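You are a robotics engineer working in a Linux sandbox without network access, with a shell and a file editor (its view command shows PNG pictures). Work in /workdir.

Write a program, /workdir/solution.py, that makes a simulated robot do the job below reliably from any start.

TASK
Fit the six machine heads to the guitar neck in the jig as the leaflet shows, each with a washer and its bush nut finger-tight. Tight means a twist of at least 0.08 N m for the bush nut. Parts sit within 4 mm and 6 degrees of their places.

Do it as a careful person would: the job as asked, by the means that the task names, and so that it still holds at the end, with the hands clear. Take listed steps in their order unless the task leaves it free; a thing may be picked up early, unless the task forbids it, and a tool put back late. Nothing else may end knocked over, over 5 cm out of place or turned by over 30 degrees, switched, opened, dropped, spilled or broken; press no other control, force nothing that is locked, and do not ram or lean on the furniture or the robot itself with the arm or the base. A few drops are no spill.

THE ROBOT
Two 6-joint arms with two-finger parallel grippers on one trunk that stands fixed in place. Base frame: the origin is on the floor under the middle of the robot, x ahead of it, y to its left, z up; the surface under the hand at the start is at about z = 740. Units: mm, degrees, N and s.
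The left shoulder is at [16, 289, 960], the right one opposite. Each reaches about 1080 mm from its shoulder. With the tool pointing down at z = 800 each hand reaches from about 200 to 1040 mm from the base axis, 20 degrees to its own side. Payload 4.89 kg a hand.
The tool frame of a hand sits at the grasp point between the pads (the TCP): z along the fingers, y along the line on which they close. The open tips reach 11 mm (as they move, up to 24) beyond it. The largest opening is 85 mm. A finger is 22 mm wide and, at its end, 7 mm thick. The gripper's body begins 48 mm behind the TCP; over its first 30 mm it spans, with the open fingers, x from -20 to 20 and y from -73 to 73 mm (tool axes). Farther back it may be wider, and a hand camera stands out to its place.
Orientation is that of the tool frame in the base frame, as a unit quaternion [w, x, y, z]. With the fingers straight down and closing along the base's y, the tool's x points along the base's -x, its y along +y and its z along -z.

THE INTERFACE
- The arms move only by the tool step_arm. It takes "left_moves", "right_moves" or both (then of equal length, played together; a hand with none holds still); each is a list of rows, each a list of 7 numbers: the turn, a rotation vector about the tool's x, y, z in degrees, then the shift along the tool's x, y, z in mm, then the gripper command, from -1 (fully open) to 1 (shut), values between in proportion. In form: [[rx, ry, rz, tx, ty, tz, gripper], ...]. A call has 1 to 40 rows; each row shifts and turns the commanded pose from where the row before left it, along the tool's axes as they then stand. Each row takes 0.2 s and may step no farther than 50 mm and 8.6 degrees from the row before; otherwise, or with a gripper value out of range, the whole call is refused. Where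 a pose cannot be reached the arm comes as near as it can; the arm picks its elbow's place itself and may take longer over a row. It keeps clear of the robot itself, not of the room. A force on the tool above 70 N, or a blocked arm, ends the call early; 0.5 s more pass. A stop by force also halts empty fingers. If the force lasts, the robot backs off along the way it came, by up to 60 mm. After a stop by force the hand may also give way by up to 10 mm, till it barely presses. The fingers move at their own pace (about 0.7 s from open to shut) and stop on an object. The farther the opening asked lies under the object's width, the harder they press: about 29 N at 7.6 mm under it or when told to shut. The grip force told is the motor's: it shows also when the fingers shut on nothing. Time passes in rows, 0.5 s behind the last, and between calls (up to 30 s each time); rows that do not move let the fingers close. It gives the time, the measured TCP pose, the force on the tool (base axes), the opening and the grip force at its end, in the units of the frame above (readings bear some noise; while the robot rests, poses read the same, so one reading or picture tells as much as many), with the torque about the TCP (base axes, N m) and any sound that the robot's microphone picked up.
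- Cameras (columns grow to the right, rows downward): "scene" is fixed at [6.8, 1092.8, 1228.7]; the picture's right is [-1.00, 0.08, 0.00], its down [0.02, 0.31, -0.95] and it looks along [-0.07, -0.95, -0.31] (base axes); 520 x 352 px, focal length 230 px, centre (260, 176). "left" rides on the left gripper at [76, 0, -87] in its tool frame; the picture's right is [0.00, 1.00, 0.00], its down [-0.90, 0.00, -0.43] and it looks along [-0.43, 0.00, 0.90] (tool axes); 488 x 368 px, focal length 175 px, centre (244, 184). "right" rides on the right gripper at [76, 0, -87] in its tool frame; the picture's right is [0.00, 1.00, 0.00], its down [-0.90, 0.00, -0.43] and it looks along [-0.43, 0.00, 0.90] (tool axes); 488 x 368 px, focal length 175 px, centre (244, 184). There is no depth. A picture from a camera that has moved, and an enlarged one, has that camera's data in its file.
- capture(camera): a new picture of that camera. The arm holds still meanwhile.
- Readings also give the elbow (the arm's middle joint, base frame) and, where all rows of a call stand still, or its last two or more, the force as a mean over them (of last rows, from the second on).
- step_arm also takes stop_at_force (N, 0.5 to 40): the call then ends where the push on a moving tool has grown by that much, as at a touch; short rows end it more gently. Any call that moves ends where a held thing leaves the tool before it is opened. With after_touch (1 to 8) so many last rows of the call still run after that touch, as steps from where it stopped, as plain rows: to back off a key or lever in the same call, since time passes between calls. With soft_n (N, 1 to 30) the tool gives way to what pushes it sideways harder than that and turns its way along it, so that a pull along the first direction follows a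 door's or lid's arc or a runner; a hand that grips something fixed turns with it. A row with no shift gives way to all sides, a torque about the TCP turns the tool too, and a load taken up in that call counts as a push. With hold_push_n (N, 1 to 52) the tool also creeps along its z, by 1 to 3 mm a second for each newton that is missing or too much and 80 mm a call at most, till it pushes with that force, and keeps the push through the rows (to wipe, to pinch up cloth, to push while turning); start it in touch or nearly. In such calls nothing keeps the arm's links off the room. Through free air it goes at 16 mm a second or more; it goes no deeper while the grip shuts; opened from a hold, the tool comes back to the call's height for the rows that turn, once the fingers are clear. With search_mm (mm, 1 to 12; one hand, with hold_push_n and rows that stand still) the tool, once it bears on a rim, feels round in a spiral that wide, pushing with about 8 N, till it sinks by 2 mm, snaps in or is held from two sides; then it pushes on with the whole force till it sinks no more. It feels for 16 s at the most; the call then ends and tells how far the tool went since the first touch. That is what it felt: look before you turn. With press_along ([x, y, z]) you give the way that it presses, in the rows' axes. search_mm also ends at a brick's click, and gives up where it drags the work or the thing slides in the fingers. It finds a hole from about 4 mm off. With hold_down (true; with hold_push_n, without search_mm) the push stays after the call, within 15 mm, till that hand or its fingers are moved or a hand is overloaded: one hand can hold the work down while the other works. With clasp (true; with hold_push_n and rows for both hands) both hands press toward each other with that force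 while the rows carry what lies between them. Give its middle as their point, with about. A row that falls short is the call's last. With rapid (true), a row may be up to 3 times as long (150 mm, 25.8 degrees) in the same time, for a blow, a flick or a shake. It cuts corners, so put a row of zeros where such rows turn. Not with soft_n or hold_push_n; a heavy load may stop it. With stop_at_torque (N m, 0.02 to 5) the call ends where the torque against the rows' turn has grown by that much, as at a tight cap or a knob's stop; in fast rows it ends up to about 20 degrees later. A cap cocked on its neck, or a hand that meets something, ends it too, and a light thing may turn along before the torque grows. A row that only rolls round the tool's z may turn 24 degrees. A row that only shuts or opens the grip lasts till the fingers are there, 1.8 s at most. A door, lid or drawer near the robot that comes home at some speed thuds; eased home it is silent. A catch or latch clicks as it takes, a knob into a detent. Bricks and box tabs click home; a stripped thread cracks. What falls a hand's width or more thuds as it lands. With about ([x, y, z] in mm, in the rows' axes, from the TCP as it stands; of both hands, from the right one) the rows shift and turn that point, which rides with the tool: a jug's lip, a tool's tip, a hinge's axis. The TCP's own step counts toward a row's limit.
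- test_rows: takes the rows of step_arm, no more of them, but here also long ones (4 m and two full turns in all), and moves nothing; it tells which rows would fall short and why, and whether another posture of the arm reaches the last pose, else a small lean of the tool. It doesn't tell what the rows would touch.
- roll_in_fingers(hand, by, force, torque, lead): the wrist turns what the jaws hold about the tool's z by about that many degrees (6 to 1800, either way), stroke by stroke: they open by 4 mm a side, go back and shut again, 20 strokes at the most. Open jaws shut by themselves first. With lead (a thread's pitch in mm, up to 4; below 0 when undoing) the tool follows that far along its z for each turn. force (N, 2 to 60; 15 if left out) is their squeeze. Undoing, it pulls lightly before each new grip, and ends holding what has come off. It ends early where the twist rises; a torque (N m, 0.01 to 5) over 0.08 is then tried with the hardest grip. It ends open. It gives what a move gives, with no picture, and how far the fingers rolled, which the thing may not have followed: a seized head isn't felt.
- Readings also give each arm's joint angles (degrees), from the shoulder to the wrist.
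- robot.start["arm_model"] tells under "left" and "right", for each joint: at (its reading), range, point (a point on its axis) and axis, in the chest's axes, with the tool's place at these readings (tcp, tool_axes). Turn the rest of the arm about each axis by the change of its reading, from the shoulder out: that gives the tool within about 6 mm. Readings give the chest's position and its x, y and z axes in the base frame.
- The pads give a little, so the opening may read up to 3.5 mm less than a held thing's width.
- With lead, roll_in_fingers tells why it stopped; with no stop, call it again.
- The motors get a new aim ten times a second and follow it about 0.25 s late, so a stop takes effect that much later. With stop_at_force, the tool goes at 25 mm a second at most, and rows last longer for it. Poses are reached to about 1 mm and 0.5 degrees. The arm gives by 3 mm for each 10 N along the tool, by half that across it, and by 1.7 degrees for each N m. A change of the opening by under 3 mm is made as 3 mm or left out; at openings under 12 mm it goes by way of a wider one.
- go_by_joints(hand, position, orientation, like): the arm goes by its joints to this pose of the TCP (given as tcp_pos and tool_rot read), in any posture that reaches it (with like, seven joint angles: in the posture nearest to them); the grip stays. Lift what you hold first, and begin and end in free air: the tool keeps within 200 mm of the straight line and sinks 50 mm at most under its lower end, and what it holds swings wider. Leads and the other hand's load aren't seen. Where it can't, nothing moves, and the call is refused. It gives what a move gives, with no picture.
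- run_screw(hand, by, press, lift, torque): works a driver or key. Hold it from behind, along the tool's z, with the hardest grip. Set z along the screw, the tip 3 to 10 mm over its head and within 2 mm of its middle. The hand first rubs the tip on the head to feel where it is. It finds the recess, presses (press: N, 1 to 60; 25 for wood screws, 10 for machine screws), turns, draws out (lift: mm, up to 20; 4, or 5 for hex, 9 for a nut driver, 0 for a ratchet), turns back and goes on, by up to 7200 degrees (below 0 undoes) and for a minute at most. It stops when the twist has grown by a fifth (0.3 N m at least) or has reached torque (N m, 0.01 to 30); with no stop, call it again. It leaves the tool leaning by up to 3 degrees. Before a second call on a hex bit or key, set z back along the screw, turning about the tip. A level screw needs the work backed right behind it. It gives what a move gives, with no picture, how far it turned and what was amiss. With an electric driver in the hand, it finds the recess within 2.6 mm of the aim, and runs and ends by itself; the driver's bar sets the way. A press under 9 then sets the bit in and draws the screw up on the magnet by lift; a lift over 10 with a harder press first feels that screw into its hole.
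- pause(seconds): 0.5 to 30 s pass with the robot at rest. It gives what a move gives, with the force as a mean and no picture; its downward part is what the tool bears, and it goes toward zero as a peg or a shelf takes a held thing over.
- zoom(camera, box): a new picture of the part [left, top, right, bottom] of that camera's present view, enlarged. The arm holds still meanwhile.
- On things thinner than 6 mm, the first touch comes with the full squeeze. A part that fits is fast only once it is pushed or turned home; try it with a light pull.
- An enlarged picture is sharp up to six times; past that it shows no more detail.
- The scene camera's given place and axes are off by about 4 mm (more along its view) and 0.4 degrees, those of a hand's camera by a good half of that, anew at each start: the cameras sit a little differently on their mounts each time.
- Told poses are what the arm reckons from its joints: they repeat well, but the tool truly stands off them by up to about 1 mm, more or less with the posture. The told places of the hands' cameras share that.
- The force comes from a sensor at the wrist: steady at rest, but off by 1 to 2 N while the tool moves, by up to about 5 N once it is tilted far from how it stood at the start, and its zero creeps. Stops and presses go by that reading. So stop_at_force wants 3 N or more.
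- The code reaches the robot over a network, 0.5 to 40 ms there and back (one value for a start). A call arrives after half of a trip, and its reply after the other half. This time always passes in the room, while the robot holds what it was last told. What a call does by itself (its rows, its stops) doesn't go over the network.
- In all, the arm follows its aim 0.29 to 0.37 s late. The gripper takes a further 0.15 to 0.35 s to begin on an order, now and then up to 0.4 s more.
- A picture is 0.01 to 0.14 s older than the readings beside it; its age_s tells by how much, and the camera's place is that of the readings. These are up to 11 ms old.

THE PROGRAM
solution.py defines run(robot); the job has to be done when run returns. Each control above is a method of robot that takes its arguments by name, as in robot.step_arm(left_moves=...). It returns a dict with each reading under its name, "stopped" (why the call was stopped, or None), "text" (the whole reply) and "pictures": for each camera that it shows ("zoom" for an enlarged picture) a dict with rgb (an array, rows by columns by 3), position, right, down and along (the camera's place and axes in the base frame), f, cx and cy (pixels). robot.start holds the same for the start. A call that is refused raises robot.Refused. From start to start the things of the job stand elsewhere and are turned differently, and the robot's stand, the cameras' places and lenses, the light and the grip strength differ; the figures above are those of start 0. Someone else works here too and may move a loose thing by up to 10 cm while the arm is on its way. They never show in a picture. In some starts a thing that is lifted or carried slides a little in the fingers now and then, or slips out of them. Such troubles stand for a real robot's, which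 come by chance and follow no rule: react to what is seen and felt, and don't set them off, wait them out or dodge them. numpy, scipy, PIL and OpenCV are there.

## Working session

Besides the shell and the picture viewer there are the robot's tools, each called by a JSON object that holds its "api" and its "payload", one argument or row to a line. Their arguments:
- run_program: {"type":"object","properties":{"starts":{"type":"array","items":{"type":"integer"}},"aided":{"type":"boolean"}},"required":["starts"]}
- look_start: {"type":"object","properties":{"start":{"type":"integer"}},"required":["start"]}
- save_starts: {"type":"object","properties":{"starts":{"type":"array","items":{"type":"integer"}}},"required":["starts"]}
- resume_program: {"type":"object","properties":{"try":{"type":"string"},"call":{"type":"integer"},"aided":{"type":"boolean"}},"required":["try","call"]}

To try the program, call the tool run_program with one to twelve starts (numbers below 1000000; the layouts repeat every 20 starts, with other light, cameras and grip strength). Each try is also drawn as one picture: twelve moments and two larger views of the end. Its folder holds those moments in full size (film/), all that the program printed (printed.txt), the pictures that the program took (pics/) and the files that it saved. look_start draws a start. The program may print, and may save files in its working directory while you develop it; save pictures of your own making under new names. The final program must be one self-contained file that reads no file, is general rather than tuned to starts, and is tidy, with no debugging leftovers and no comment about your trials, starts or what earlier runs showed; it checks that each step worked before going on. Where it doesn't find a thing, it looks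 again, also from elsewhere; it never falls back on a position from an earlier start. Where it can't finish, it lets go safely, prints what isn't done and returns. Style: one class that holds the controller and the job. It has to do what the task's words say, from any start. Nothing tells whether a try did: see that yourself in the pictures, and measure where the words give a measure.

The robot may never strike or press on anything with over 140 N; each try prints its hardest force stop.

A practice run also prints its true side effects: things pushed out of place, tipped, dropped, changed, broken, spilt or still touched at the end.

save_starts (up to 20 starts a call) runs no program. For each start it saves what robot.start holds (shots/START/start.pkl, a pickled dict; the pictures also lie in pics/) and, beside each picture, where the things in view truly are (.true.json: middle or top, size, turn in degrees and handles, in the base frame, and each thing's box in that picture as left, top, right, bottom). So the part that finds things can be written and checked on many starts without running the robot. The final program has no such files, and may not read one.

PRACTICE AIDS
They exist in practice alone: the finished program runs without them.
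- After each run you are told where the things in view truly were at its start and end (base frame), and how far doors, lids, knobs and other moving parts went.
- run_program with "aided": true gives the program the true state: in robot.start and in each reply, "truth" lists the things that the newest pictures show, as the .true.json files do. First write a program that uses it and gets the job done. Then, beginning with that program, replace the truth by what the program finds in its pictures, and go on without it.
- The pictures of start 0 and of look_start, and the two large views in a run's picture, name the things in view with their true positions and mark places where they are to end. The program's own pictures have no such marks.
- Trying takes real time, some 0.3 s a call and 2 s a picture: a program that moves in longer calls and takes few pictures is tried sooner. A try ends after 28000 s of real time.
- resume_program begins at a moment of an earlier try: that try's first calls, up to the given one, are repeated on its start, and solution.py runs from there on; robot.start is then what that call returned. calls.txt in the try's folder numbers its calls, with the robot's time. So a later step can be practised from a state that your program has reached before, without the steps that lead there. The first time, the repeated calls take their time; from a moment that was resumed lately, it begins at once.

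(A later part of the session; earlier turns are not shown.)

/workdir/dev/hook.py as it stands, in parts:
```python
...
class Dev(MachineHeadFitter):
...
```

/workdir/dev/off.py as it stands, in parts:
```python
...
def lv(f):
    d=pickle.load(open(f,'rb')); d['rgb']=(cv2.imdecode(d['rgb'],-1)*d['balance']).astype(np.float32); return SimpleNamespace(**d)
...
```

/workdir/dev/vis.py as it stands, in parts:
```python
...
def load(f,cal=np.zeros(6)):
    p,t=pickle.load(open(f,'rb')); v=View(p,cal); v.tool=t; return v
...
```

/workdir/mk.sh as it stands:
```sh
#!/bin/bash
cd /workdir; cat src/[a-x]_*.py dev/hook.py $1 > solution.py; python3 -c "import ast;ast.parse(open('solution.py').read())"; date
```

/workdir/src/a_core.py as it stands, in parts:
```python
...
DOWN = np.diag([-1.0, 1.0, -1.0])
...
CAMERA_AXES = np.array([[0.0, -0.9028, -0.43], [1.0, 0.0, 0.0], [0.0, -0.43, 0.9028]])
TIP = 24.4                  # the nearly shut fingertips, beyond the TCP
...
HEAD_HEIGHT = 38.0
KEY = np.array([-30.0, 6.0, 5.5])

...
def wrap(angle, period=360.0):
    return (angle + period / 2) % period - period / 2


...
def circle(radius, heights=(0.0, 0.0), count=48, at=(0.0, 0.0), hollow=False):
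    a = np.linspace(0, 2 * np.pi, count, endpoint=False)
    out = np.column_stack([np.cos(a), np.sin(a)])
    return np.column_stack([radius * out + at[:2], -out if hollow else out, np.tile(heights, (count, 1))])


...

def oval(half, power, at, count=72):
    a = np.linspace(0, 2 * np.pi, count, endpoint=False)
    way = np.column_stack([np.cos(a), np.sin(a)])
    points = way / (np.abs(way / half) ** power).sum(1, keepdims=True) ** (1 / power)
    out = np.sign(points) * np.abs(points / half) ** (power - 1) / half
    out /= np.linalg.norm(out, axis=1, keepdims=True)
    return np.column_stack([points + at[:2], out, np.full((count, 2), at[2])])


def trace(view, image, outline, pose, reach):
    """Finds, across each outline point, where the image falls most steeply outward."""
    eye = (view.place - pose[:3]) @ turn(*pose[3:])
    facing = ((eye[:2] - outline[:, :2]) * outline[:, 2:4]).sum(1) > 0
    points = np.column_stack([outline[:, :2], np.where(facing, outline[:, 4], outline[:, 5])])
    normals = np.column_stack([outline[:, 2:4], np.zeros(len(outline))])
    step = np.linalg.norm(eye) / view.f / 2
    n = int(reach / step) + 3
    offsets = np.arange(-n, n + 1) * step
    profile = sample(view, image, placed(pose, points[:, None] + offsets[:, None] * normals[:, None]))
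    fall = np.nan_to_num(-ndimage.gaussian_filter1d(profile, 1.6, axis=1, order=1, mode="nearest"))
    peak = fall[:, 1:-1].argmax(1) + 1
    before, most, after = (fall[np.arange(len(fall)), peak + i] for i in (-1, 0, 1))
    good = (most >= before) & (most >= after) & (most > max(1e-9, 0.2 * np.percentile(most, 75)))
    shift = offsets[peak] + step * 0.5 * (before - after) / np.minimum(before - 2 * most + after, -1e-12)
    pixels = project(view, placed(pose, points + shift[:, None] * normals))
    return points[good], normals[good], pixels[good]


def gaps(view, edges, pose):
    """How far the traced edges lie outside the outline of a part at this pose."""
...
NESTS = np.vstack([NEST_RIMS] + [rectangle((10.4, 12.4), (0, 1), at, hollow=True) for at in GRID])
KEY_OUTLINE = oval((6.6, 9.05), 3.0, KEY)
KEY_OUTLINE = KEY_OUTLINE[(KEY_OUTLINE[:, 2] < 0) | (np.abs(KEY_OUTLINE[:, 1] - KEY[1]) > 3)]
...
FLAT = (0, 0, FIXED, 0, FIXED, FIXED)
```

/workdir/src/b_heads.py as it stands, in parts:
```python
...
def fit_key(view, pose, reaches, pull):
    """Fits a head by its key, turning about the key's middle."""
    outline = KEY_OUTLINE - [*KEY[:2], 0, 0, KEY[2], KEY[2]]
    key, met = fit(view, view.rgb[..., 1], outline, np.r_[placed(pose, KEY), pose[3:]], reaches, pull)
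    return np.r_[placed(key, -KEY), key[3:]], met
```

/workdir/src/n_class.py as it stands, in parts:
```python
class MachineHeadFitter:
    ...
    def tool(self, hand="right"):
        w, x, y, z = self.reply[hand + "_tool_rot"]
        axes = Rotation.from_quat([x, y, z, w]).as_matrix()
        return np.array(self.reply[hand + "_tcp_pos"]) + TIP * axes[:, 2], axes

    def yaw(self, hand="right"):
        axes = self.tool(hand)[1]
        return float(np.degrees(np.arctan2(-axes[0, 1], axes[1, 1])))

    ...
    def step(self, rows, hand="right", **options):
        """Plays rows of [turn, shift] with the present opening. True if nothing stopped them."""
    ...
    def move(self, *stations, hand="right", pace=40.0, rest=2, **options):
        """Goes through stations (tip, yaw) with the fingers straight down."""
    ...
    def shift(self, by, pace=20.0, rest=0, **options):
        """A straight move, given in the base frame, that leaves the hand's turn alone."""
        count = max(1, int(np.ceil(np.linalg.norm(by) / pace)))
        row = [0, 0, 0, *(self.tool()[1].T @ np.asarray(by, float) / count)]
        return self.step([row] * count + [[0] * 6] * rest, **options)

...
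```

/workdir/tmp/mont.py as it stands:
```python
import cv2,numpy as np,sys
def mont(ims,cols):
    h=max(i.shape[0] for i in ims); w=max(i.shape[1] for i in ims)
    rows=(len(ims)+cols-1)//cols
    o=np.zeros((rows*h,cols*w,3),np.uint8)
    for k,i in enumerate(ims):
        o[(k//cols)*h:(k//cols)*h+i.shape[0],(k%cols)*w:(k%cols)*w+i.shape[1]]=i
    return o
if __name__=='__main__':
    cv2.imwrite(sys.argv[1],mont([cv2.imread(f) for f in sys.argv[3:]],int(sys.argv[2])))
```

View /workdir/tmp/a.png

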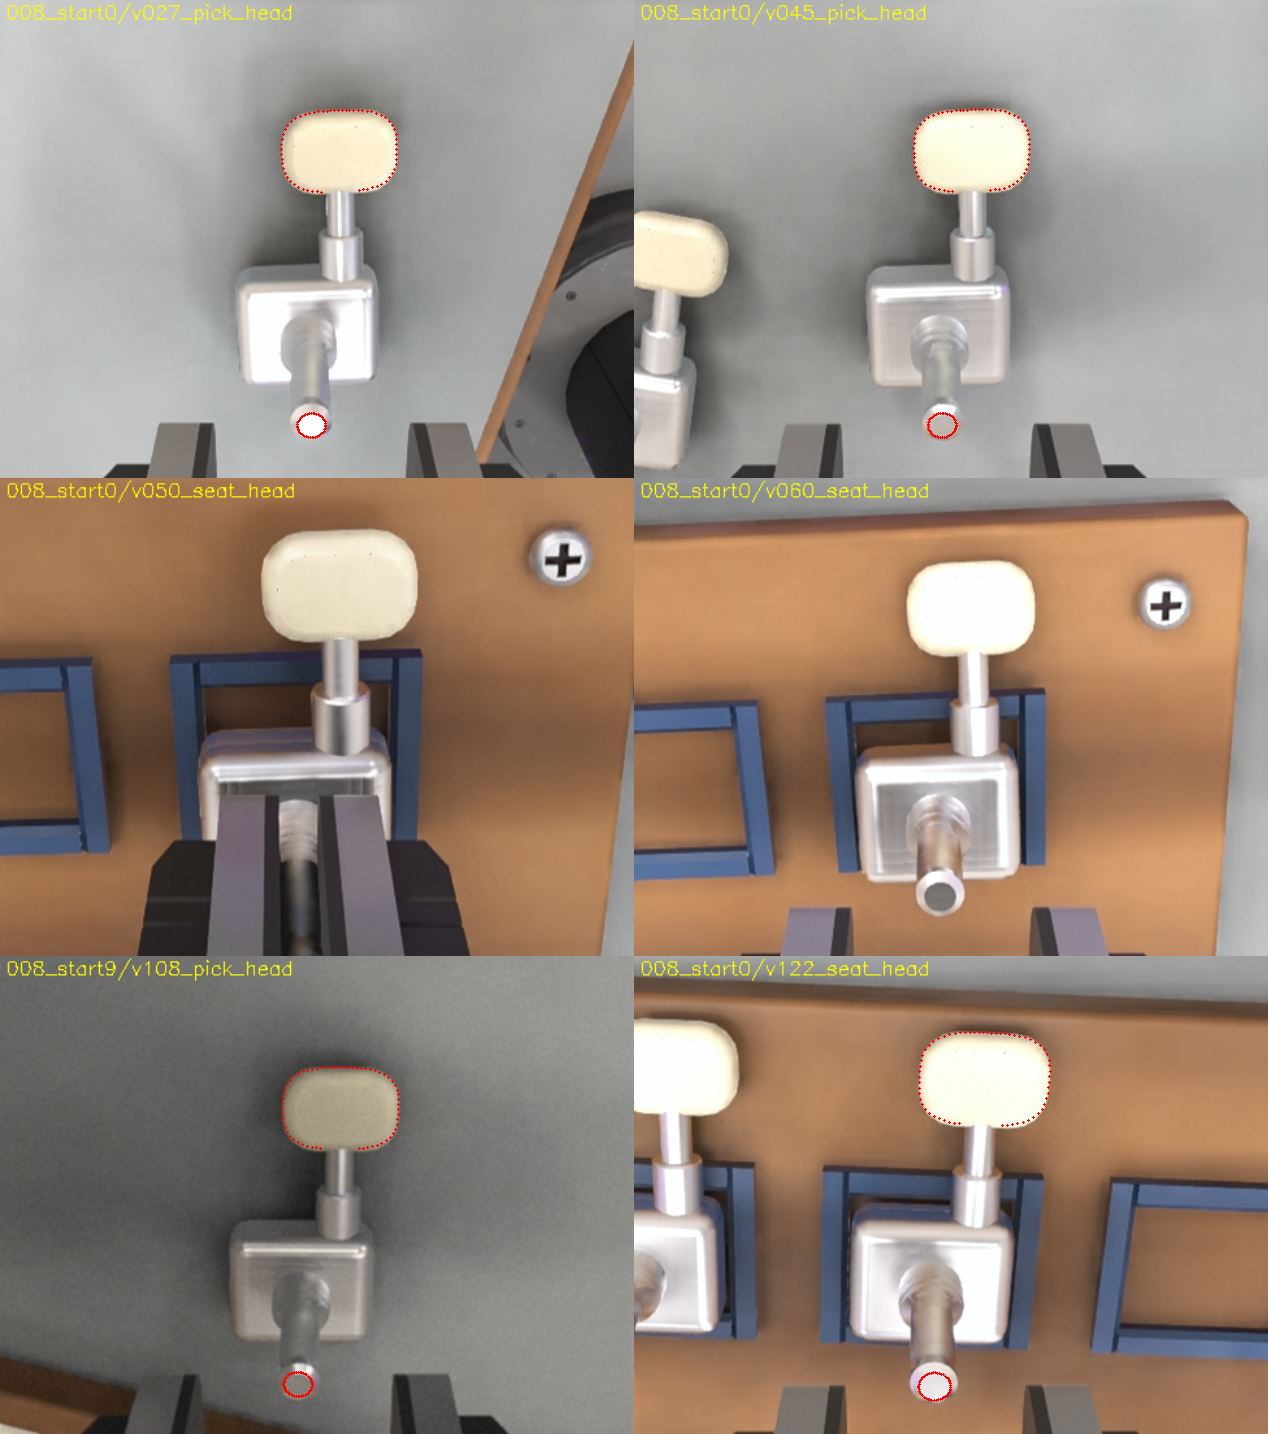

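```bash
cd /workdir; cat > tmp/a.py <<'E'
exec(open('/workdir/dev/off.py').read())
import matplotlib; 
E
python3 tmp/a.py 2>&1 | tail -1; cat > tmp/a.py <<'E'
exec(open('/workdir/dev/off.py').read())
im=np.zeros((900,1100,3),np.uint8)
cols=[(255,255,255),(0,255,0),(0,0,255),(255,128,0),(0,255,255),(255,0,255)]
P=[]
for k,(f,pose) in enumerate((('008_start0/v027_pick_head',[393.95,-272.82,740.3,107.31,0,0]),('008_start0/v045_pick_head',[427.57,-347.89,740.3,4.92,0,0]),('008_start9/v108_pick_head',[548.5,-196.8,740.1,16.5,0,0]),('008_start0/v122_seat_head',[573.2,56.5,752.3,180,0,0]))):
    v=lv('runs/'+f+'.pkl')
    p,m=fit_key(v,np.array(pose,float),(3,1.5,.8),FLAT)
    O=oval((6.6,9.05),3.0,KEY,144)
    e=trace(v,v.rgb[...,1],O,p,1.0); g=gaps(v,e,p)
    Q=e[0][:,:2]+e[1][:,:2]*g[:,None]-KEY[:2]; P.append(Q)
    for q in Q: cv2.circle(im,(int(550+q[1]*50),int(450+q[0]*50)),2,cols[k],-1)
for q in O[:,:2]-KEY[:2]: cv2.circle(im,(int(550+q[1]*50),int(450+q[0]*50)),1,(128,128,128),-1)
P=np.vstack(P); P=P[(P[:,0]<0)|(abs(P[:,1])>3)]
from scipy.optimize import least_squares
def res(x):
    a,b,r=x[:3]; d=np.abs(P-x[3:5])-[a-r,b-r]
    return np.linalg.norm(np.maximum(d,0),axis=1)+np.minimum(d.max(1),0)-r
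s=least_squares(res,[6.6,9,4,0,0],loss='soft_l1',f_scale=.1); print(s.x,np.abs(s.fun).mean(),np.percentile(np.abs(s.fun),95))
def res2(x):
    return ((np.abs((P-x[3:5])/x[:2])**x[2]).sum(1)**(1/x[2])-1)*8
s=least_squares(res2,[6.6,9,3,0,0],loss='soft_l1',f_scale=.1); print(s.x,np.abs(s.fun).mean(),np.percentile(np.abs(s.fun),95))
cv2.imwrite('tmp/a.png',im)
E
python3 tmp/a.py
```

```text
ModuleNotFoundError: No module named 'matplotlib'
[6.746 9.012 5.283 0.158 0.008] 0.0407651401723587 0.09518478948465979
[6.847 8.998 3.151 0.188 0.007] 0.05710503212531432 0.12360356389281829
```

View /workdir/tmp/a.png

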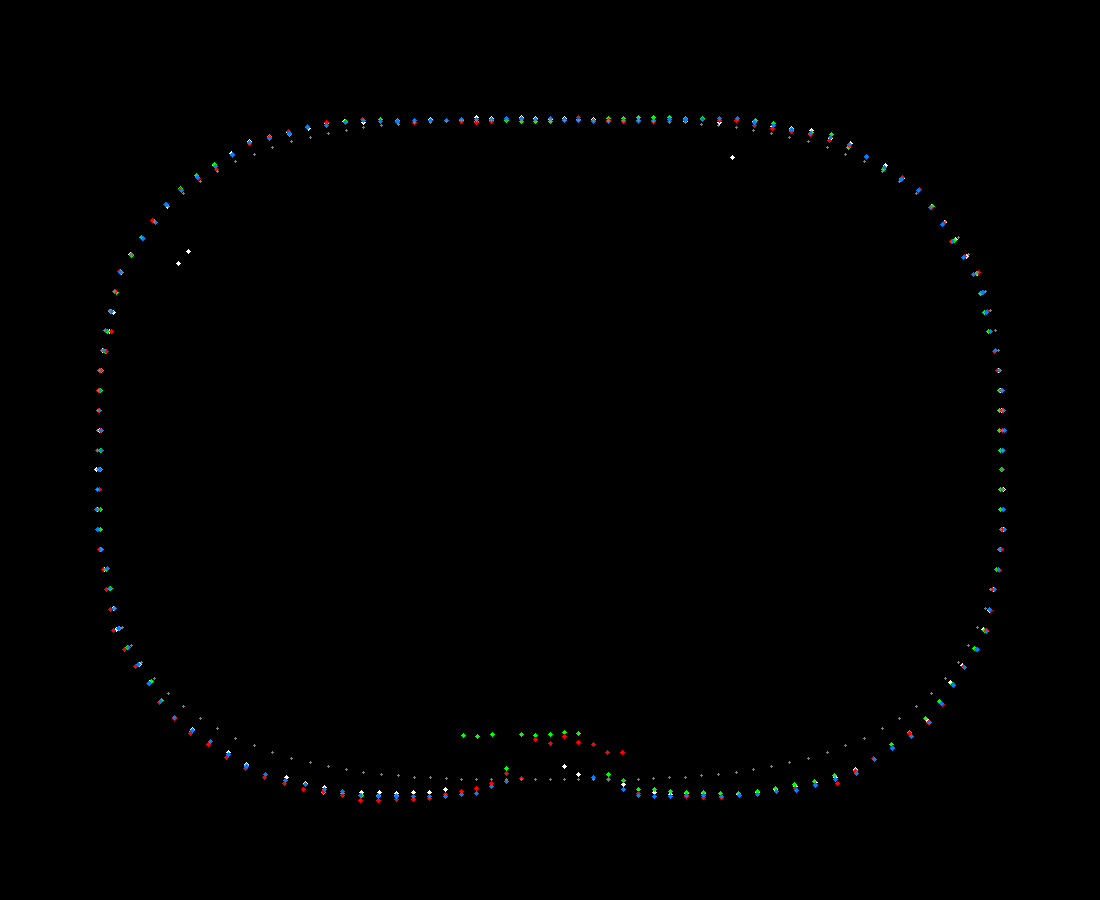

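```bash
cd /workdir; python3 - <<'E'
s=open('src/a_core.py').read()
a=s.index('def oval('); b=s.index('def trace(')
s=s[:a]+'''def rounded(half, radius, at, count=64):
    a = (np.arange(count) + 0.5) * 2 * np.pi / count
    points = np.column_stack([np.cos(a), np.sin(a)]) * half
    core = np.clip(points, radius - np.array(half), np.array(half) - radius)
    out = (points - core) / np.linalg.norm(points - core, axis=1, keepdims=True)
    return np.column_stack([core + radius * out + at[:2], out, np.full((count, 2), at[2])])


'''+s[b:]
s=s.replace("KEY_OUTLINE = oval((6.6, 9.05), 3.0, KEY)","KEY_OUTLINE = rounded((6.75, 9.0), 5.3, KEY)")
s=s.replace("KEY = np.array([-30.0, 6.0, 5.5])","KEY = np.array([-29.85, 6.0, 5.5])")
open('src/a_core.py','w').write(s)
E
cat > dev/m2.py <<'E'
def run(robot):
    j = Dev(robot, '/workdir/runs/008_start0/state_cal.pkl')
    j.opening['right'] = 20
    j.move((j.jig[:3] + [26, 0, 40], 0), rest=3)
    log = []
    for ax, st, n in ((1, .15, 16), (0, .15, 16), (2, -.3, 14)):
        for sg in (1, -1):
            for i in range(n):
                d = np.zeros(3); d[ax] = sg * st
                j.shift(d)
                print(ax, sg, j.tool()[0] - j.jig[:3], round(j.yaw(), 2), j.reply['right_joint angles'])
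    for i in range(8):
        j.step([[0] * 6] * 3); print('rest', j.tool()[0] - j.jig[:3], round(j.yaw(), 2), j.reply['right_joint angles'])
    for sg in (1, -1):
        for i in range(10):
            j.step([[0, 0, .1 * sg, 0, 0, 0]]); print('yaw', j.tool()[0] - j.jig[:3], round(j.yaw(), 2), j.reply['right_joint angles'])
E
./mk.sh dev/m2.py
```

```text
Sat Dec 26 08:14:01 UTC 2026
```

{"api": "resume_program", "payload": {
  "try": "008_start0",
  "call": 14
}}

```text
start 0: the program ran to its end; ended at 133 s after 121 calls; force stops 0; side effects: none; picture: runs/009_start0/film.png
truly, at the start (base frame, mm): guitar neck middle [692.0, -105.0, 779.0], turned -92.0 degrees; machine head middle [386.0, -199.0, 759.0], turned 177.0 degrees; washer middle [392.0, 129.0, 757.0], turned -90.0 degrees; machine head middle [440.0, -165.0, 759.0], turned 153.0 degrees; washer middle [392.0, 87.0, 757.0], turned -90.0 degrees; machine head middle [397.0, -285.0, 759.0], turned -164.0 degrees; washer middle [392.0, 45.0, 757.0], turned -90.0 degrees; machine head middle [409.0, -471.0, 759.0], turned -40.0 degrees; washer middle [392.0, 3.0, 757.0], turned -90.0 degrees; machine head middle [415.0, -347.0, 759.0], turned 95.0 degrees; washer middle [392.0, -39.0, 757.0], turned -90.0 degrees; machine head middle [434.0, -399.0, 759.0], turned 82.0 degrees; washer middle [392.0, -81.0, 757.0], turned -90.0 degrees; bush nut middle [426.0, 129.0, 753.0], turned -90.0 degrees; bush nut middle [426.0, 87.0, 753.0], turned -90.0 degrees; bush nut middle [426.0, 45.0, 753.0], turned -90.0 degrees
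truly, at the end (base frame, mm): guitar neck middle [692.0, -105.0, 779.0], turned -92.0 degrees; machine head middle [386.0, -199.0, 759.0], turned 177.0 degrees; washer middle [392.0, 129.0, 757.0], turned -90.0 degrees; machine head middle [440.0, -165.0, 759.0], turned 153.0 degrees; washer middle [392.0, 87.0, 757.0], turned -90.0 degrees; machine head middle [397.0, -285.0, 759.0], turned -164.0 degrees; washer middle [392.0, 45.0, 757.0], turned -90.0 degrees; washer middle [392.0, 3.0, 757.0], turned -90.0 degrees; washer middle [392.0, -39.0, 757.0], turned -90.0 degrees; washer middle [392.0, -81.0, 757.0], turned -90.0 degrees; bush nut middle [426.0, 129.0, 753.0], turned -90.0 degrees; bush nut middle [426.0, 87.0, 753.0], turned -90.0 degrees; bush nut middle [426.0, 45.0, 753.0], turned -90.0 degrees; bush nut middle [426.0, 3.0, 753.0], turned -90.0 degrees; bush nut middle [426.0, -39.0, 753.0], turned -90.0 degrees; bush nut middle [426.0, -81.0, 753.0], turned -90.0 degrees
, 32.1]
2 -1 [26.12  0.41 38.6 ] -0.23 [31.8, 39.5, 0.0, 86.5, 126.1, 89.9, 32.1]
2 -1 [26.12  0.21 39.5 ] -0.23 [31.8, 39.4, 0.0, 86.5, 126.0, 89.9, 32.1]
2 -1 [26.12  0.21 39.5 ] -0.23 [31.8, 39.5, 0.0, 86.5, 126.0, 89.9, 32.1]
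2 -1 [26.12  0.31 39.5 ] -0.23 [31.8, 39.5, 0.0, 86.5, 126.0, 89.9, 32.1]
2 -1 [26.22  0.41 40.4 ] -0.23 [31.8, 39.4, 0.0, 86.5, 125.9, 89.9, 32.1]
2 -1 [26.22  0.41 40.4 ] -0.23 [31.8, 39.4, 0.0, 86.5, 125.9, 89.9, 32.1]
rest [26.22  0.41 40.4 ] -0.23 [31.8, 39.4, 0.0, 86.5, 125.9, 89.9, 32.1]
rest [26.22  0.41 40.4 ] -0.23 [31.8, 39.4, 0.0, 86.5, 125.9, 89.9, 32.1]
rest [26.22  0.41 40.4 ] -0.23 [31.8, 39.4, 0.0, 86.5, 125.9, 89.9, 32.1]
rest [26.22  0.51 40.4 ] -0.23 [31.8, 39.4, 0.0, 86.5, 125.9, 89.9, 32.1]
rest [26.22  0.41 40.4 ] -0.23 [31.8, 39.4, 0.0, 86.5, 125.9, 89.9, 32.1]
rest [26.22  0.41 40.4 ] -0.23 [31.8, 39.4, 0.0, 86.5, 125.9, 89.9, 32.1]
rest [26.22  0.41 40.4 ] -0.23 [31.8, 39.4, 0.0, 86.5, 125.9, 89.9, 32.1]
rest [26.22  0.41 40.4 ] -0.23 [31.8, 39.4, 0.0, 86.5, 125.9, 89.9, 32.1]
yaw [26.22  0.41 40.4 ] -0.23 [31.8, 39.4, 0.0, 86.5, 125.9, 89.9, 32.1]
yaw [26.22  0.41 40.4 ] -0.23 [31.8, 39.4, 0.0, 86.5, 125.9, 89.9, 32.1]
yaw [26.22  0.41 40.4 ] -0.23 [31.8, 39.4, 0.0, 86.5, 125.9, 89.9, 32.1]
yaw [26.22  0.41 40.4 ] -0.8 [31.8, 39.4, 0.0, 86.5, 125.9, 89.9, 32.6]
yaw [26.22  0.41 40.4 ] -0.69 [31.8, 39.4, 0.0, 86.5, 125.9, 89.9, 32.6]
yaw [26.22  0.41 40.4 ] -0.69 [31.8, 39.4, 0.0, 86.5, 125.9, 89.9, 32.6]
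yaw [26.22  0.41 40.4 ] -0.69 [31.8, 39.4, 0.0, 86.5, 125.9, 89.9, 32.6]
yaw [26.22  0.41 40.4 ] -0.69 [31.8, 39.4, 0.0, 86.5, 125.9, 89.9, 32.6]
yaw [26.22  0.41 40.4 ] -1.15 [31.8, 39.4, 0.0, 86.5, 125.9, 89.9, 33.1]
yaw [26.22  0.41 40.4 ] -1.15 [31.8, 39.4, 0.0, 86.5, 125.9, 89.9, 33.1]
yaw [26.22  0.41 40.4 ] -1.15 [31.8, 39.4, 0.0, 86.5, 125.9, 89.9, 33.1]
yaw [26.22  0.41 40.4 ] -1.15 [31.8, 39.4, 0.0, 86.5, 125.9, 89.9, 33.1]
yaw [26.22  0.41 40.4 ] -0.8 [31.8, 39.4, 0.0, 86.5, 125.9, 89.9, 32.6]
yaw [26.22  0.41 40.4 ] -0.69 [31.8, 39.4, 0.0, 86.5, 125.9, 89.9, 32.6]
yaw [26.22  0.41 40.4 ] -0.8 [31.8, 39.4, 0.0, 86.5, 125.9, 89.9, 32.6]
yaw [26.22  0.41 40.4 ] -0.69 [31.8, 39.4, 0.0, 86.5, 125.9, 89.9, 32.6]
yaw [26.22  0.41 40.4 ] -0.8 [31.8, 39.4, 0.0, 86.5, 125.9, 89.9, 32.6]
yaw [26.22  0.41 40.4 ] -0.23 [31.8, 39.4, 0.0, 86.5, 125.9, 89.9, 32.0]
yaw [26.22  0.41 40.4 ] -0.34 [31.8, 39.4, 0.0, 86.5, 125.9, 89.9, 32.1]
yaw [26.22  0.41 40.4 ] -0.23 [31.8, 39.4, 0.0, 86.5, 125.9, 89.9, 32.1]
```

```bash
cd /workdir; cat runs/009*/printed.txt; head -20 runs/008_start0/calls.txt | cut -c1-150
```

```text
1 1 [26.12  0.51 40.4 ] -0.23 [31.8, 39.4, 0.0, 86.5, 125.9, 89.9, 32.1]
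1 1 [26.12  0.51 40.4 ] -0.23 [31.8, 39.4, 0.0, 86.4, 125.9, 89.9, 32.1]
1 1 [26.12  0.51 40.4 ] -0.23 [31.8, 39.4, 0.0, 86.4, 125.9, 89.9, 32.1]
1 1 [26.12  0.51 40.4 ] -0.23 [31.8, 39.4, 0.0, 86.5, 125.9, 89.9, 32.1]
1 1 [26.12  1.31 40.4 ] -0.23 [31.9, 39.5, 0.0, 86.3, 125.8, 89.9, 32.1]
1 1 [26.22  1.31 40.4 ] -0.23 [31.9, 39.5, 0.0, 86.3, 125.8, 89.9, 32.1]
1 1 [26.22  1.31 40.4 ] -0.23 [31.9, 39.5, 0.0, 86.3, 125.8, 89.9, 32.1]
1 1 [26.22  1.31 40.4 ] -0.23 [31.9, 39.5, 0.0, 86.3, 125.8, 89.9, 32.1]
1 1 [26.22  1.31 40.4 ] -0.23 [31.9, 39.5, 0.0, 86.3, 125.8, 89.9, 32.1]
1 1 [26.22  1.31 40.4 ] -0.23 [31.9, 39.5, 0.0, 86.3, 125.8, 89.9, 32.1]
1 1 [26.22  1.31 40.4 ] -0.23 [31.9, 39.5, 0.0, 86.3, 125.8, 89.9, 32.1]
1 1 [26.22  1.31 40.4 ] -0.23 [31.9, 39.5, 0.0, 86.3, 125.8, 89.9, 32.1]
1 1 [26.22  1.31 40.4 ] -0.23 [31.9, 39.5, 0.0, 86.3, 125.8, 89.9, 32.1]
1 1 [26.22  1.31 40.4 ] -0.23 [31.9, 39.5, 0.0, 86.3, 125.8, 89.9, 32.1]
1 1 [26.22  2.31 40.2 ] -0.23 [32.0, 39.5, 0.0, 86.1, 125.7, 89.9, 32.2]
1 1 [26.22  2.31 40.2 ] -0.23 [32.0, 39.5, 0.0, 86.1, 125.7, 89.9, 32.2]
1 -1 [26.22  2.31 40.2 ] -0.23 [32.0, 39.5, 0.0, 86.1, 125.7, 89.9, 32.2]
1 -1 [26.22  2.31 40.2 ] -0.23 [32.0, 39.5, 0.0, 86.1, 125.7, 89.9, 32.2]
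1 -1 [26.22  2.31 40.2 ] -0.23 [32.0, 39.5, 0.0, 86.1, 125.7, 89.9, 32.2]
1 -1 [26.22  1.61 40.3 ] -0.23 [31.9, 39.5, 0.0, 86.3, 125.8, 89.9, 32.1]
1 -1 [26.22  1.71 40.3 ] -0.23 [31.9, 39.5, 0.0, 86.3, 125.8, 89.9, 32.1]
1 -1 [26.22  1.71 40.3 ] -0.23 [31.9, 39.5, 0.0, 86.3, 125.8, 89.9, 32.1]
1 -1 [26.22  1.71 40.3 ] -0.23 [31.9, 39.5, 0.0, 86.3, 125.8, 89.9, 32.1]
1 -1 [26.22  1.71 40.3 ] -0.23 [31.9, 39.5, 0.0, 86.3, 125.8, 89.9, 32.1]
1 -1 [26.22  1.71 40.3 ] -0.23 [31.9, 39.5, 0.0, 86.3, 125.8, 89.9, 32.1]
1 -1 [26.22  1.71 40.3 ] -0.23 [31.9, 39.5, 0.0, 86.3, 125.8, 89.9, 32.1]
1 -1 [26.22  1.71 40.3 ] -0.23 [31.9, 39.5, 0.0, 86.3, 125.8, 89.9, 32.1]
1 -1 [26.22  1.71 40.3 ] -0.23 [31.9, 39.5, 0.0, 86.3, 125.8, 89.9, 32.1]
1 -1 [26.22  1.71 40.3 ] -0.23 [31.9, 39.5, 0.0, 86.3, 125.8, 89.9, 32.1]
1 -1 [26.12  0.61 40.7 ] -0.23 [31.8, 39.4, 0.0, 86.5, 125.9, 89.9, 32.1]
1 -1 [26.12  0.61 40.6 ] -0.23 [31.8, 39.4, 0.0, 86.5, 125.9, 89.9, 32.1]
1 -1 [26.12  0.61 40.6 ] -0.23 [31.8, 39.4, 0.0, 86.5, 125.9, 89.9, 32.1]
0 1 [26.12  0.61 40.6 ] -0.23 [31.8, 39.4, 0.0, 86.5, 125.9, 89.9, 32.1]
0 1 [26.12  0.61 40.6 ] -0.23 [31.8, 39.4, 0.0, 86.5, 125.9, 89.9, 32.1]
0 1 [26.12  0.61 40.6 ] -0.23 [31.8, 39.4, 0.0, 86.5, 125.9, 89.9, 32.1]
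0 1 [26.12  0.61 40.6 ] -0.23 [31.8, 39.4, 0.0, 86.5, 125.9, 89.9, 32.1]
0 1 [26.12  0.61 40.6 ] -0.23 [31.8, 39.4, 0.0, 86.5, 125.9, 89.9, 32.1]
0 1 [26.12  0.61 40.6 ] -0.23 [31.8, 39.4, 0.0, 86.5, 125.9, 89.9, 32.1]
0 1 [26.12  0.61 40.6 ] -0.23 [31.8, 39.4, 0.0, 86.5, 125.9, 89.9, 32.1]
0 1 [27.02  0.31 40.5 ] -0.23 [31.8, 39.5, 0.0, 86.3, 125.8, 89.9, 32.0]
0 1 [27.02  0.31 40.6 ] -0.23 [31.8, 39.4, 0.0, 86.3, 125.8, 89.9, 32.0]
0 1 [27.02  0.31 40.6 ] -0.23 [31.8, 39.4, 0.0, 86.3, 125.8, 89.9, 32.0]
0 1 [27.02  0.31 40.6 ] -0.23 [31.8, 39.4, 0.0, 86.3, 125.8, 89.9, 32.0]
0 1 [27.02  0.31 40.6 ] -0.23 [31.8, 39.4, 0.0, 86.3, 125.8, 89.9, 32.0]
0 1 [27.02  0.31 40.6 ] -0.23 [31.8, 39.4, 0.0, 86.3, 125.8, 89.9, 32.0]
0 1 [27.02  0.31 40.6 ] -0.23 [31.8, 39.4, 0.0, 86.3, 125.8, 89.9, 32.0]
0 1 [27.02  0.31 40.6 ] -0.23 [31.8, 39.4, 0.0, 86.3, 125.8, 89.9, 32.0]
0 1 [27.02  0.31 40.6 ] -0.23 [31.8, 39.5, 0.0, 86.3, 125.8, 89.9, 32.0]
0 -1 [27.02  0.31 40.6 ] -0.23 [31.8, 39.4, 0.0, 86.3, 125.8, 89.9, 32.0]
0 -1 [27.02  0.31 40.6 ] -0.23 [31.8, 39.4, 0.0, 86.3, 125.8, 89.9, 32.0]
0 -1 [27.02  0.31 40.6 ] -0.23 [31.8, 39.5, 0.0, 86.3, 125.8, 89.9, 32.0]
0 -1 [27.02  0.31 40.6 ] -0.23 [31.8, 39.4, 0.0, 86.3, 125.8, 89.9, 32.0]
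0 -1 [27.02  0.31 40.6 ] -0.23 [31.8, 39.5, 0.0, 86.3, 125.8, 89.9, 32.0]
0 -1 [27.02  0.31 40.6 ] -0.23 [31.8, 39.4, 0.0, 86.3, 125.8, 89.9, 32.0]
0 -1 [27.02  0.31 40.6 ] -0.23 [31.8, 39.5, 0.0, 86.3, 125.8, 89.9, 32.0]
0 -1 [27.02  0.31 40.6 ] -0.23 [31.8, 39.4, 0.0, 86.3, 125.8, 89.9, 32.0]
0 -1 [27.02  0.31 40.6 ] -0.23 [31.8, 39.5, 0.0, 86.3, 125.8, 89.9, 32.0]
0 -1 [27.02  0.31 40.6 ] -0.23 [31.8, 39.4, 0.0, 86.3, 125.8, 89.9, 32.0]
0 -1 [27.02  0.31 40.6 ] -0.23 [31.8, 39.5, 0.0, 86.3, 125.8, 89.9, 32.0]
0 -1 [26.12  0.41 40.4 ] -0.23 [31.8, 39.4, 0.0, 86.5, 125.9, 89.9, 32.1]
0 -1 [26.12  0.41 40.3 ] -0.23 [31.8, 39.4, 0.0, 86.5, 125.9, 89.9, 32.1]
0 -1 [26.12  0.41 40.3 ] -0.23 [31.8, 39.4, 0.0, 86.5, 125.9, 89.9, 32.1]
0 -1 [26.12  0.41 40.3 ] -0.23 [31.8, 39.4, 0.0, 86.5, 125.9, 89.9, 32.1]
0 -1 [26.12  0.41 40.3 ] -0.23 [31.8, 39.4, 0.0, 86.5, 125.9, 89.9, 32.1]
2 1 [26.12  0.41 40.3 ] -0.23 [31.8, 39.4, 0.0, 86.5, 125.9, 89.9, 32.1]
2 1 [26.12  0.41 40.3 ] -0.23 [31.8, 39.4, 0.0, 86.5, 125.9, 89.9, 32.1]
2 1 [26.12  0.41 39.4 ] -0.23 [31.8, 39.5, 0.0, 86.5, 126.0, 89.9, 32.1]
2 1 [26.12  0.41 39.5 ] -0.23 [31.8, 39.5, 0.0, 86.5, 126.0, 89.9, 32.1]
2 1 [26.12  0.41 39.5 ] -0.23 [31.8, 39.5, 0.0, 86.5, 126.0, 89.9, 32.1]
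2 1 [26.02  0.21 38.3 ] -0.23 [31.8, 39.5, 0.0, 86.5, 126.1, 89.9, 32.1]
2 1 [26.02  0.21 38.4 ] -0.23 [31.8, 39.5, 0.0, 86.5, 126.1, 89.9, 32.1]
2 1 [26.02  0.21 38.4 ] -0.23 [31.8, 39.5, 0.0, 86.5, 126.1, 89.9, 32.1]
2 1 [26.32  0.31 37.4 ] -0.23 [31.8, 39.6, 0.0, 86.6, 126.2, 89.9, 32.1]
2 1 [26.22  0.31 37.4 ] -0.23 [31.8, 39.6, 0.0, 86.6, 126.2, 89.9, 32.1]
2 1 [26.22  0.31 37.4 ] -0.23 [31.8, 39.6, 0.0, 86.6, 126.2, 89.9, 32.1]
2 1 [26.22  0.41 37.4 ] -0.23 [31.8, 39.6, 0.0, 86.6, 126.2, 89.9, 32.1]
2 1 [26.02  0.31 36.3 ] -0.23 [31.8, 39.7, 0.0, 86.6, 126.3, 89.9, 32.1]
2 1 [26.02  0.31 36.3 ] -0.23 [31.8, 39.7, 0.0, 86.6, 126.3, 89.9, 32.1]
2 -1 [26.02  0.31 36.3 ] -0.23 [31.8, 39.7, 0.0, 86.6, 126.3, 89.9, 32.1]
2 -1 [26.02  0.31 36.3 ] -0.23 [31.8, 39.7, 0.0, 86.6, 126.3, 89.9, 32.1]
2 -1 [26.22  0.31 37.5 ] -0.23 [31.8, 39.6, 0.0, 86.6, 126.2, 89.9, 32.1]
2 -1 [26.22  0.41 37.5 ] -0.23 [31.8, 39.6, 0.0, 86.6, 126.2, 89.9, 32.1]
2 -1 [26.22  0.41 37.5 ] -0.23 [31.8, 39.6, 0.0, 86.6, 126.2, 89.9, 32.1]
2 -1 [26.12  0.41 38.6 ] -0.23 [31.8, 39.5, 0.0, 86.5, 126.1, 89.9, 32.1]
2 -1 [26.12  0.41 38.6 ] -0.23 [31.8, 39.5, 0.0, 86.5, 126.1, 89.9, 32.1]
2 -1 [26.12  0.51 38.6 ] -0.23 [31.8, 39.5, 0.0, 86.5, 126.1, 89.9, 32.1]
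2 -1 [26.12  0.41 38.6 ] -0.23 [31.8, 39.5, 0.0, 86.5, 126.1, 89.9, 32.1]
2 -1 [26.12  0.21 39.5 ] -0.23 [31.8, 39.4, 0.0, 86.5, 126.0, 89.9, 32.1]
2 -1 [26.12  0.21 39.5 ] -0.23 [31.8, 39.5, 0.0, 86.5, 126.0, 89.9, 32.1]
2 -1 [26.12  0.31 39.5 ] -0.23 [31.8, 39.5, 0.0, 86.5, 126.0, 89.9, 32.1]
2 -1 [26.22  0.41 40.4 ] -0.23 [31.8, 39.4, 0.0, 86.5, 125.9, 89.9, 32.1]
2 -1 [26.22  0.41 40.4 ] -0.23 [31.8, 39.4, 0.0, 86.5, 125.9, 89.9, 32.1]
rest [26.22  0.41 40.4 ] -0.23 [31.8, 39.4, 0.0, 86.5, 125.9, 89.9, 32.1]
rest [26.22  0.41 40.4 ] -0.23 [31.8, 39.4, 0.0, 86.5, 125.9, 89.9, 32.1]
rest [26.22  0.41 40.4 ] -0.23 [31.8, 39.4, 0.0, 86.5, 125.9, 89.9, 32.1]
rest [26.22  0.51 40.4 ] -0.23 [31.8, 39.4, 0.0, 86.5, 125.9, 89.9, 32.1]
rest [26.22  0.41 40.4 ] -0.23 [31.8, 39.4, 0.0, 86.5, 125.9, 89.9, 32.1]
rest [26.22  0.41 40.4 ] -0.23 [31.8, 39.4, 0.0, 86.5, 125.9, 89.9, 32.1]
rest [26.22  0.41 40.4 ] -0.23 [31.8, 39.4, 0.0, 86.5, 125.9, 89.9, 32.1]
rest [26.22  0.41 40.4 ] -0.23 [31.8, 39.4, 0.0, 86.5, 125.9, 89.9, 32.1]
yaw [26.22  0.41 40.4 ] -0.23 [31.8, 39.4, 0.0, 86.5, 125.9, 89.9, 32.1]
yaw [26.22  0.41 40.4 ] -0.23 [31.8, 39.4, 0.0, 86.5, 125.9, 89.9, 32.1]
yaw [26.22  0.41 40.4 ] -0.23 [31.8, 39.4, 0.0, 86.5, 125.9, 89.9, 32.1]
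yaw [26.22  0.41 40.4 ] -0.8 [31.8, 39.4, 0.0, 86.5, 125.9, 89.9, 32.6]
yaw [26.22  0.41 40.4 ] -0.69 [31.8, 39.4, 0.0, 86.5, 125.9, 89.9, 32.6]
yaw [26.22  0.41 40.4 ] -0.69 [31.8, 39.4, 0.0, 86.5, 125.9, 89.9, 32.6]
yaw [26.22  0.41 40.4 ] -0.69 [31.8, 39.4, 0.0, 86.5, 125.9, 89.9, 32.6]
yaw [26.22  0.41 40.4 ] -0.69 [31.8, 39.4, 0.0, 86.5, 125.9, 89.9, 32.6]
yaw [26.22  0.41 40.4 ] -1.15 [31.8, 39.4, 0.0, 86.5, 125.9, 89.9, 33.1]
yaw [26.22  0.41 40.4 ] -1.15 [31.8, 39.4, 0.0, 86.5, 125.9, 89.9, 33.1]
yaw [26.22  0.41 40.4 ] -1.15 [31.8, 39.4, 0.0, 86.5, 125.9, 89.9, 33.1]
yaw [26.22  0.41 40.4 ] -1.15 [31.8, 39.4, 0.0, 86.5, 125.9, 89.9, 33.1]
yaw [26.22  0.41 40.4 ] -0.8 [31.8, 39.4, 0.0, 86.5, 125.9, 89.9, 32.6]
yaw [26.22  0.41 40.4 ] -0.69 [31.8, 39.4, 0.0, 86.5, 125.9, 89.9, 32.6]
yaw [26.22  0.41 40.4 ] -0.8 [31.8, 39.4, 0.0, 86.5, 125.9, 89.9, 32.6]
yaw [26.22  0.41 40.4 ] -0.69 [31.8, 39.4, 0.0, 86.5, 125.9, 89.9, 32.6]
yaw [26.22  0.41 40.4 ] -0.8 [31.8, 39.4, 0.0, 86.5, 125.9, 89.9, 32.6]
yaw [26.22  0.41 40.4 ] -0.23 [31.8, 39.4, 0.0, 86.5, 125.9, 89.9, 32.0]
yaw [26.22  0.41 40.4 ] -0.34 [31.8, 39.4, 0.0, 86.5, 125.9, 89.9, 32.1]
yaw [26.22  0.41 40.4 ] -0.23 [31.8, 39.4, 0.0, 86.5, 125.9, 89.9, 32.1]
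1 3.1 s step_arm
2 6.3 s step_arm
3 6.3 s capture
4 9.7 s step_arm
5 11.9 s step_arm
6 14.6 s step_arm
7 14.6 s zoom
8 16.6 s step_arm
9 16.7 s zoom
10 19.9 s step_arm
11 20.0 s zoom
12 24.0 s step_arm
13 24.0 s zoom
14 26.1 s step_arm
15 26.1 s zoom
16 32.1 s step_arm
17 32.1 s zoom
18 35.2 s step_arm
19 35.2 s zoom
20 40.1 s step_arm
```

```bash
cd /workdir; cat > tmp/a.py <<'E'
exec(open('/workdir/dev/off.py').read())
for f in sorted(glob.glob('runs/008*/v*.pkl')):
    d=pickle.load(open(f,'rb')); tip,A=d['tool']; tcp=tip-TIP*A[:,2]
    B=d['told_axes']@CAMERA_AXES.T
    print(f[9:30].ljust(22),tcp, np.round(wrap(tcp,1.0),1), Rotation.from_matrix(B@DOWN).as_euler('ZYX',degrees=True).round(2))
E
python3 tmp/a.py
```

```text
start0/v003_find_jig.  [ 639.8   19.6 1034.3] [-0.2 -0.4  0.3] [ 0.23 -0.07 -0.04]
start0/v007_calibrate  [579.1  19.3 821.6] [ 0.1  0.3 -0.4] [-0.22 -0.06  0.03]
start0/v009_calibrate  [622.8 114.8 836.6] [-0.2 -0.2 -0.4] [ 0.3  -0.    0.02]
start0/v011_calibrate  [574.5 130.7 821.6] [-0.5 -0.3 -0.4] [69.77 -0.   -0.07]
start0/v013_calibrate  [473.6 117.2 837.3] [-0.4  0.2  0.3] [170.27  -0.16   0.06]
start0/v015_calibrate  [508.8  33.4 821.2] [-0.2  0.4  0.2] [170.24  -0.15   0.08]
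start0/v017_survey_he  [ 492.1 -203.6  914.6] [ 0.1  0.4 -0.4] [-0.07 -0.1   0.09]
start0/v019_survey_he  [ 492.9 -463.   914.4] [-0.1  0.   0.4] [-0.04 -0.06  0.07]
start0/v021_survey_he  [532.2 116.1 913.1] [0.2 0.1 0.1] [-0.05 -0.   -0.26]
start0/v023_survey_he  [ 663.8 -203.2  914.1] [-0.2 -0.2  0.1] [-0.05  0.45  0.23]
start0/v025_pick_head  [ 389.8 -188.6  815. ] [-0.2  0.4  0. ] [86.9   0.18 -0.08]
start0/v027_pick_head  [ 394.7 -272.4  816.8] [-0.3 -0.4 -0.2] [104.1    0.09  -0.07]
start0/v032_seat_head  [573.6  99.5 802.1] [-0.4 -0.5  0.1] [177.04  -0.21  -0.02]
start0/v040_seat_head  [572.6 100.  828.8] [-0.4  0.  -0.2] [177.98   0.26  -0.01]
start0/v043_pick_head  [ 397.6 -480.3  817.2] [-0.4 -0.3  0.2] [-129.01   -0.17    0.05]
start0/v045_pick_head  [ 428.1 -349.   817. ] [0.1 0.  0. ] [3.55 0.21 0.07]
start0/v050_seat_head  [523.  99. 801.] [0. 0. 0.] [-1.32  0.13  0.16]
start0/v060_seat_head  [521.6  99.6 828.9] [-0.4 -0.4 -0.1] [-2.35  0.15 -0.3 ]
start0/v062_survey_he  [ 492.4 -203.2  914.3] [ 0.4 -0.2  0.3] [-0.29  0.04 -0.1 ]
start0/v064_survey_he  [ 494.7 -463.7  914.6] [-0.3  0.3 -0.4] [ 0.26  0.16 -0.1 ]
start0/v066_survey_he  [532.5 117.  916.2] [-0.5  0.   0.2] [ 0.25 -0.34  0.21]
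start0/v068_survey_he  [ 661.6 -204.   914.8] [-0.4  0.  -0.2] [-0.19  0.24 -0.02]
start0/v070_pick_head  [ 390.1 -186.9  816.5] [ 0.1  0.1 -0.5] [86.09 -0.02 -0.1 ]
start0/v074_seat_head  [521.3  56.8 801.9] [ 0.3 -0.2 -0.1] [-0.84  0.07  0.01]
start0/v084_seat_head  [521.6  56.4 828.7] [-0.4  0.4 -0.3] [-0.87  0.06  0.  ]
start0/v086_pick_head  [ 397.9 -480.9  814.7] [-0.1  0.1 -0.3] [-128.64    0.35    0.05]
start0/v088_pick_head  [ 447.2 -403.3  816.7] [ 0.2 -0.3 -0.3] [-8.19  0.19 -0.43]
start0/v093_seat_head  [523.6  13.7 801.8] [-0.4 -0.3 -0.2] [-0.27  0.34  0.05]
start0/v102_seat_head  [521.5  13.7 828.6] [-0.5 -0.3 -0.4] [-0.26 -0.18  0.  ]
start0/v104_survey_he  [ 493.7 -203.6  914.5] [-0.3  0.4 -0.5] [ 0.09  0.   -0.02]
start0/v106_survey_he  [ 493.5 -463.5  914.7] [-0.5 -0.5 -0.3] [ 0.1   0.05 -0.08]
start0/v108_survey_he  [531.1 116.8 914.2] [ 0.1 -0.2  0.2] [ 0.1   0.02 -0.02]
start0/v110_survey_he  [ 662.9 -203.1  915.4] [-0.1 -0.1  0.4] [ 0.09  0.01 -0.03]
start0/v112_pick_head  [ 400.2 -481.3  817.5] [ 0.2 -0.3 -0.5] [-127.11   -0.01    0.1 ]
start0/v117_seat_head  [573.8  56.2 802.4] [-0.2  0.2  0.4] [-177.37   -0.11   -0.18]
start0/v122_seat_head  [572.4  56.3 828.4] [0.4 0.3 0.4] [-177.35    0.17   -0.13]
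start0/v124_survey_he  [ 494.2 -203.3  917.3] [ 0.2 -0.3  0.3] [0.12 0.42 0.04]
start0/v126_survey_he  [ 491.9 -463.5  915.7] [-0.1 -0.5 -0.3] [ 0.12 -0.02 -0.52]
start0/v128_survey_he  [535.4 116.7 916.1] [ 0.4 -0.3  0.1] [-0.4  -0.01  0.14]
start0/v130_survey_he  [ 663.5 -203.5  914.7] [-0.5 -0.5 -0.3] [ 0.16  0.03 -0.11]
start9/v003_find_jig.  [ 639.7   20.3 1033.7] [-0.3  0.3 -0.3] [ 0.02 -0.04 -0.01]
start9/v007_calibrate  [677.  114.1 821.2] [0.  0.1 0.2] [ 0.04 -0.42  0.13]
start9/v009_calibrate  [723.5 208.9 836.2] [-0.5 -0.1  0.2] [0.04 0.13 0.07]
start9/v011_calibrate  [674.1 225.1 822.1] [0.1 0.1 0.1] [70.21  0.02 -0.1 ]
start9/v013_calibrate  [571.9 211.9 836.2] [-0.1 -0.1  0.2] [169.68   0.1   -0.34]
start9/v015_calibrate  [608.4 127.8 822. ] [ 0.4 -0.2  0. ] [170.16  -0.33   0.3 ]
start9/v017_survey_he  [ 592.1 -103.9  915. ] [0.1 0.1 0. ] [-0.23 -0.29  0.15]
start9/v019_survey_he  [ 592.6 -363.4  914.6] [-0.4 -0.4 -0.4] [-0.19  0.05 -0.07]
start9/v021_pick_head  [518.9 -43.3 815.8] [-0.1 -0.3 -0.2] [-9.83  0.11  0.06]
start9/v025_seat_head  [621.3 200.  801.2] [0.3 0.  0.2] [ 0.95 -0.15  0.02]
start9/v032_seat_head  [621.1 199.4 824.2] [0.1 0.4 0.2] [0.44 0.3  0.09]
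start9/v034_pick_head  [511.4 -87.6 816.2] [0.4 0.4 0.2] [ 3.33 -0.49 -0.3 ]
start9/v038_seat_head  [620.3 156.  800.8] [ 0.3  0.  -0.2] [1.9  0.14 0.04]
start9/v048_seat_head  [622.  156.5 828.7] [ 0.  -0.5 -0.3] [ 1.39 -0.28 -0.04]
start9/v050_pick_head  [ 547.6 -197.5  817.2] [-0.4 -0.5  0.2] [15.06  0.07  0.3 ]
start9/v052_pick_head  [ 537.4 -303.   816.3] [0.4 0.  0.3] [25.69  0.11 -0.22]
start9/v054_pick_head  [ 503.1 -257.3  816.8] [ 0.1 -0.3 -0.2] [-2.24 -0.22 -0.03]
start9/v058_seat_head  [620.8 113.2 803.4] [-0.2  0.2  0.4] [-1.89 -0.1   0.16]
start9/v068_seat_head  [621.5 113.2 828.6] [-0.5  0.2 -0.4] [-1.87 -0.12  0.15]
start9/v070_pick_head  [ 508.5 -413.5  816.8] [-0.5 -0.5 -0.2] [-45.64  -0.12  -0.1 ]
start9/v074_seat_head  [672.8 199.  800.7] [-0.2  0.  -0.3] [-179.15   -0.07   -0.  ]
start9/v084_seat_head  [672.9 199.9 828.1] [-0.1 -0.1  0.1] [-179.2    -0.02    0.01]
start9/v086_survey_he  [ 591.6 -103.5  915.5] [-0.4 -0.5 -0.5] [-0.4  -0.25 -0.03]
start9/v088_pick_head  [ 548.3 -197.6  816. ] [0.3 0.4 0. ] [15.3   0.17  0.31]
start9/v090_pick_head  [ 537.6 -301.6  816.7] [-0.4  0.4 -0.3] [26.8  -0.36 -0.06]
start9/v092_survey_he  [ 592.3 -103.   914.1] [0.3 0.  0.1] [ 0.04  0.02 -0.34]
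start9/v094_pick_head  [ 549.  -198.2  815.4] [ 0.  -0.2  0.4] [14.81  0.06  0.56]
start9/v096_pick_head  [ 537.6 -302.6  817. ] [-0.4  0.4  0. ] [24.93 -0.28 -0.29]
start9/v098_pick_head  [482.1  65.7 817. ] [ 0.1 -0.3  0. ] [167.21  -0.16  -0.29]
start9/v100_survey_he  [ 593.3 -102.5  914.7] [ 0.3 -0.5 -0.3] [ 0.21 -0.02 -0.11]
start9/v102_pick_head  [ 548.4 -196.4  817. ] [ 0.4 -0.4  0. ] [18.18  0.06  0.16]
start9/v104_pick_head  [ 536.7 -303.   816.1] [-0.3  0.   0.1] [24.99 -0.25 -0.18]
start9/v106_survey_he  [ 593.3 -103.4  914.8] [ 0.3 -0.4 -0.2] [ 0.14 -0.08  0.14]
start9/v108_pick_head  [ 547.6 -197.1  816.3] [-0.4 -0.1  0.3] [17.3   0.12  0.14]
```

```bash
cd /workdir; cat > dev/m2.py <<'E'
def run(robot):
    j = Dev(robot, '/workdir/runs/008_start0/state_cal.pkl')
    j.opening['right'] = 20
    j.move((j.jig[:3] + [26, 0, 40], 0), rest=3)
    def show(n): print(n, j.reply['right_tcp_pos'], j.reply['right_tool_rot'], j.reply['right_joint angles'])
    show('s')
    for i in range(10):
        j.step([[0, 0, 0, 0, .2, -3], [0, 0, 0, 0, 0, 3]]); show('hop y')
    for i in range(10):
        j.step([[0, 0, 0, -.2, 0, -3], [0, 0, 0, 0, 0, 3]]); show('hop x')
    for i in range(8):
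        j.step([[0, 0, 1.5, 0, 0, 0], [0, 0, -1.5, 0, 0, 0], [0, 0, 0, 0, -.2, 0], [0, 0, 1.5, 0, 0, 0], [0, 0, -1.5, 0, 0, 0]][2:]); show('wig y')
    for i in range(2):
        j.step([[0, 0, 0, 0, .04, 0]] * 25 + [[0, 0, 0, 0, 0, -3], [0, 0, 0, 0, 0, 3]]); show('tiny y')
    for i in range(3):
        j.step([[0, 0, 0, 0, .14, 0]] * 10 + [[0, 0, 0, 0, 0, -3], [0, 0, 0, 0, 0, 3]]); show('.14 y')
    for i in range(7):
        j.step([[0, 0, .1, 0, 0, -3], [0, 0, 0, 0, 0, 3]]); show('hop yaw')
    for i in range(6):
        j.step([[0, 0, 0, 0, 5.2, 0], [0, 0, 0, 0, -5, 0]]); show('side y')
E
./mk.sh dev/m2.py
```

```text
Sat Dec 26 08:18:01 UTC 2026
```

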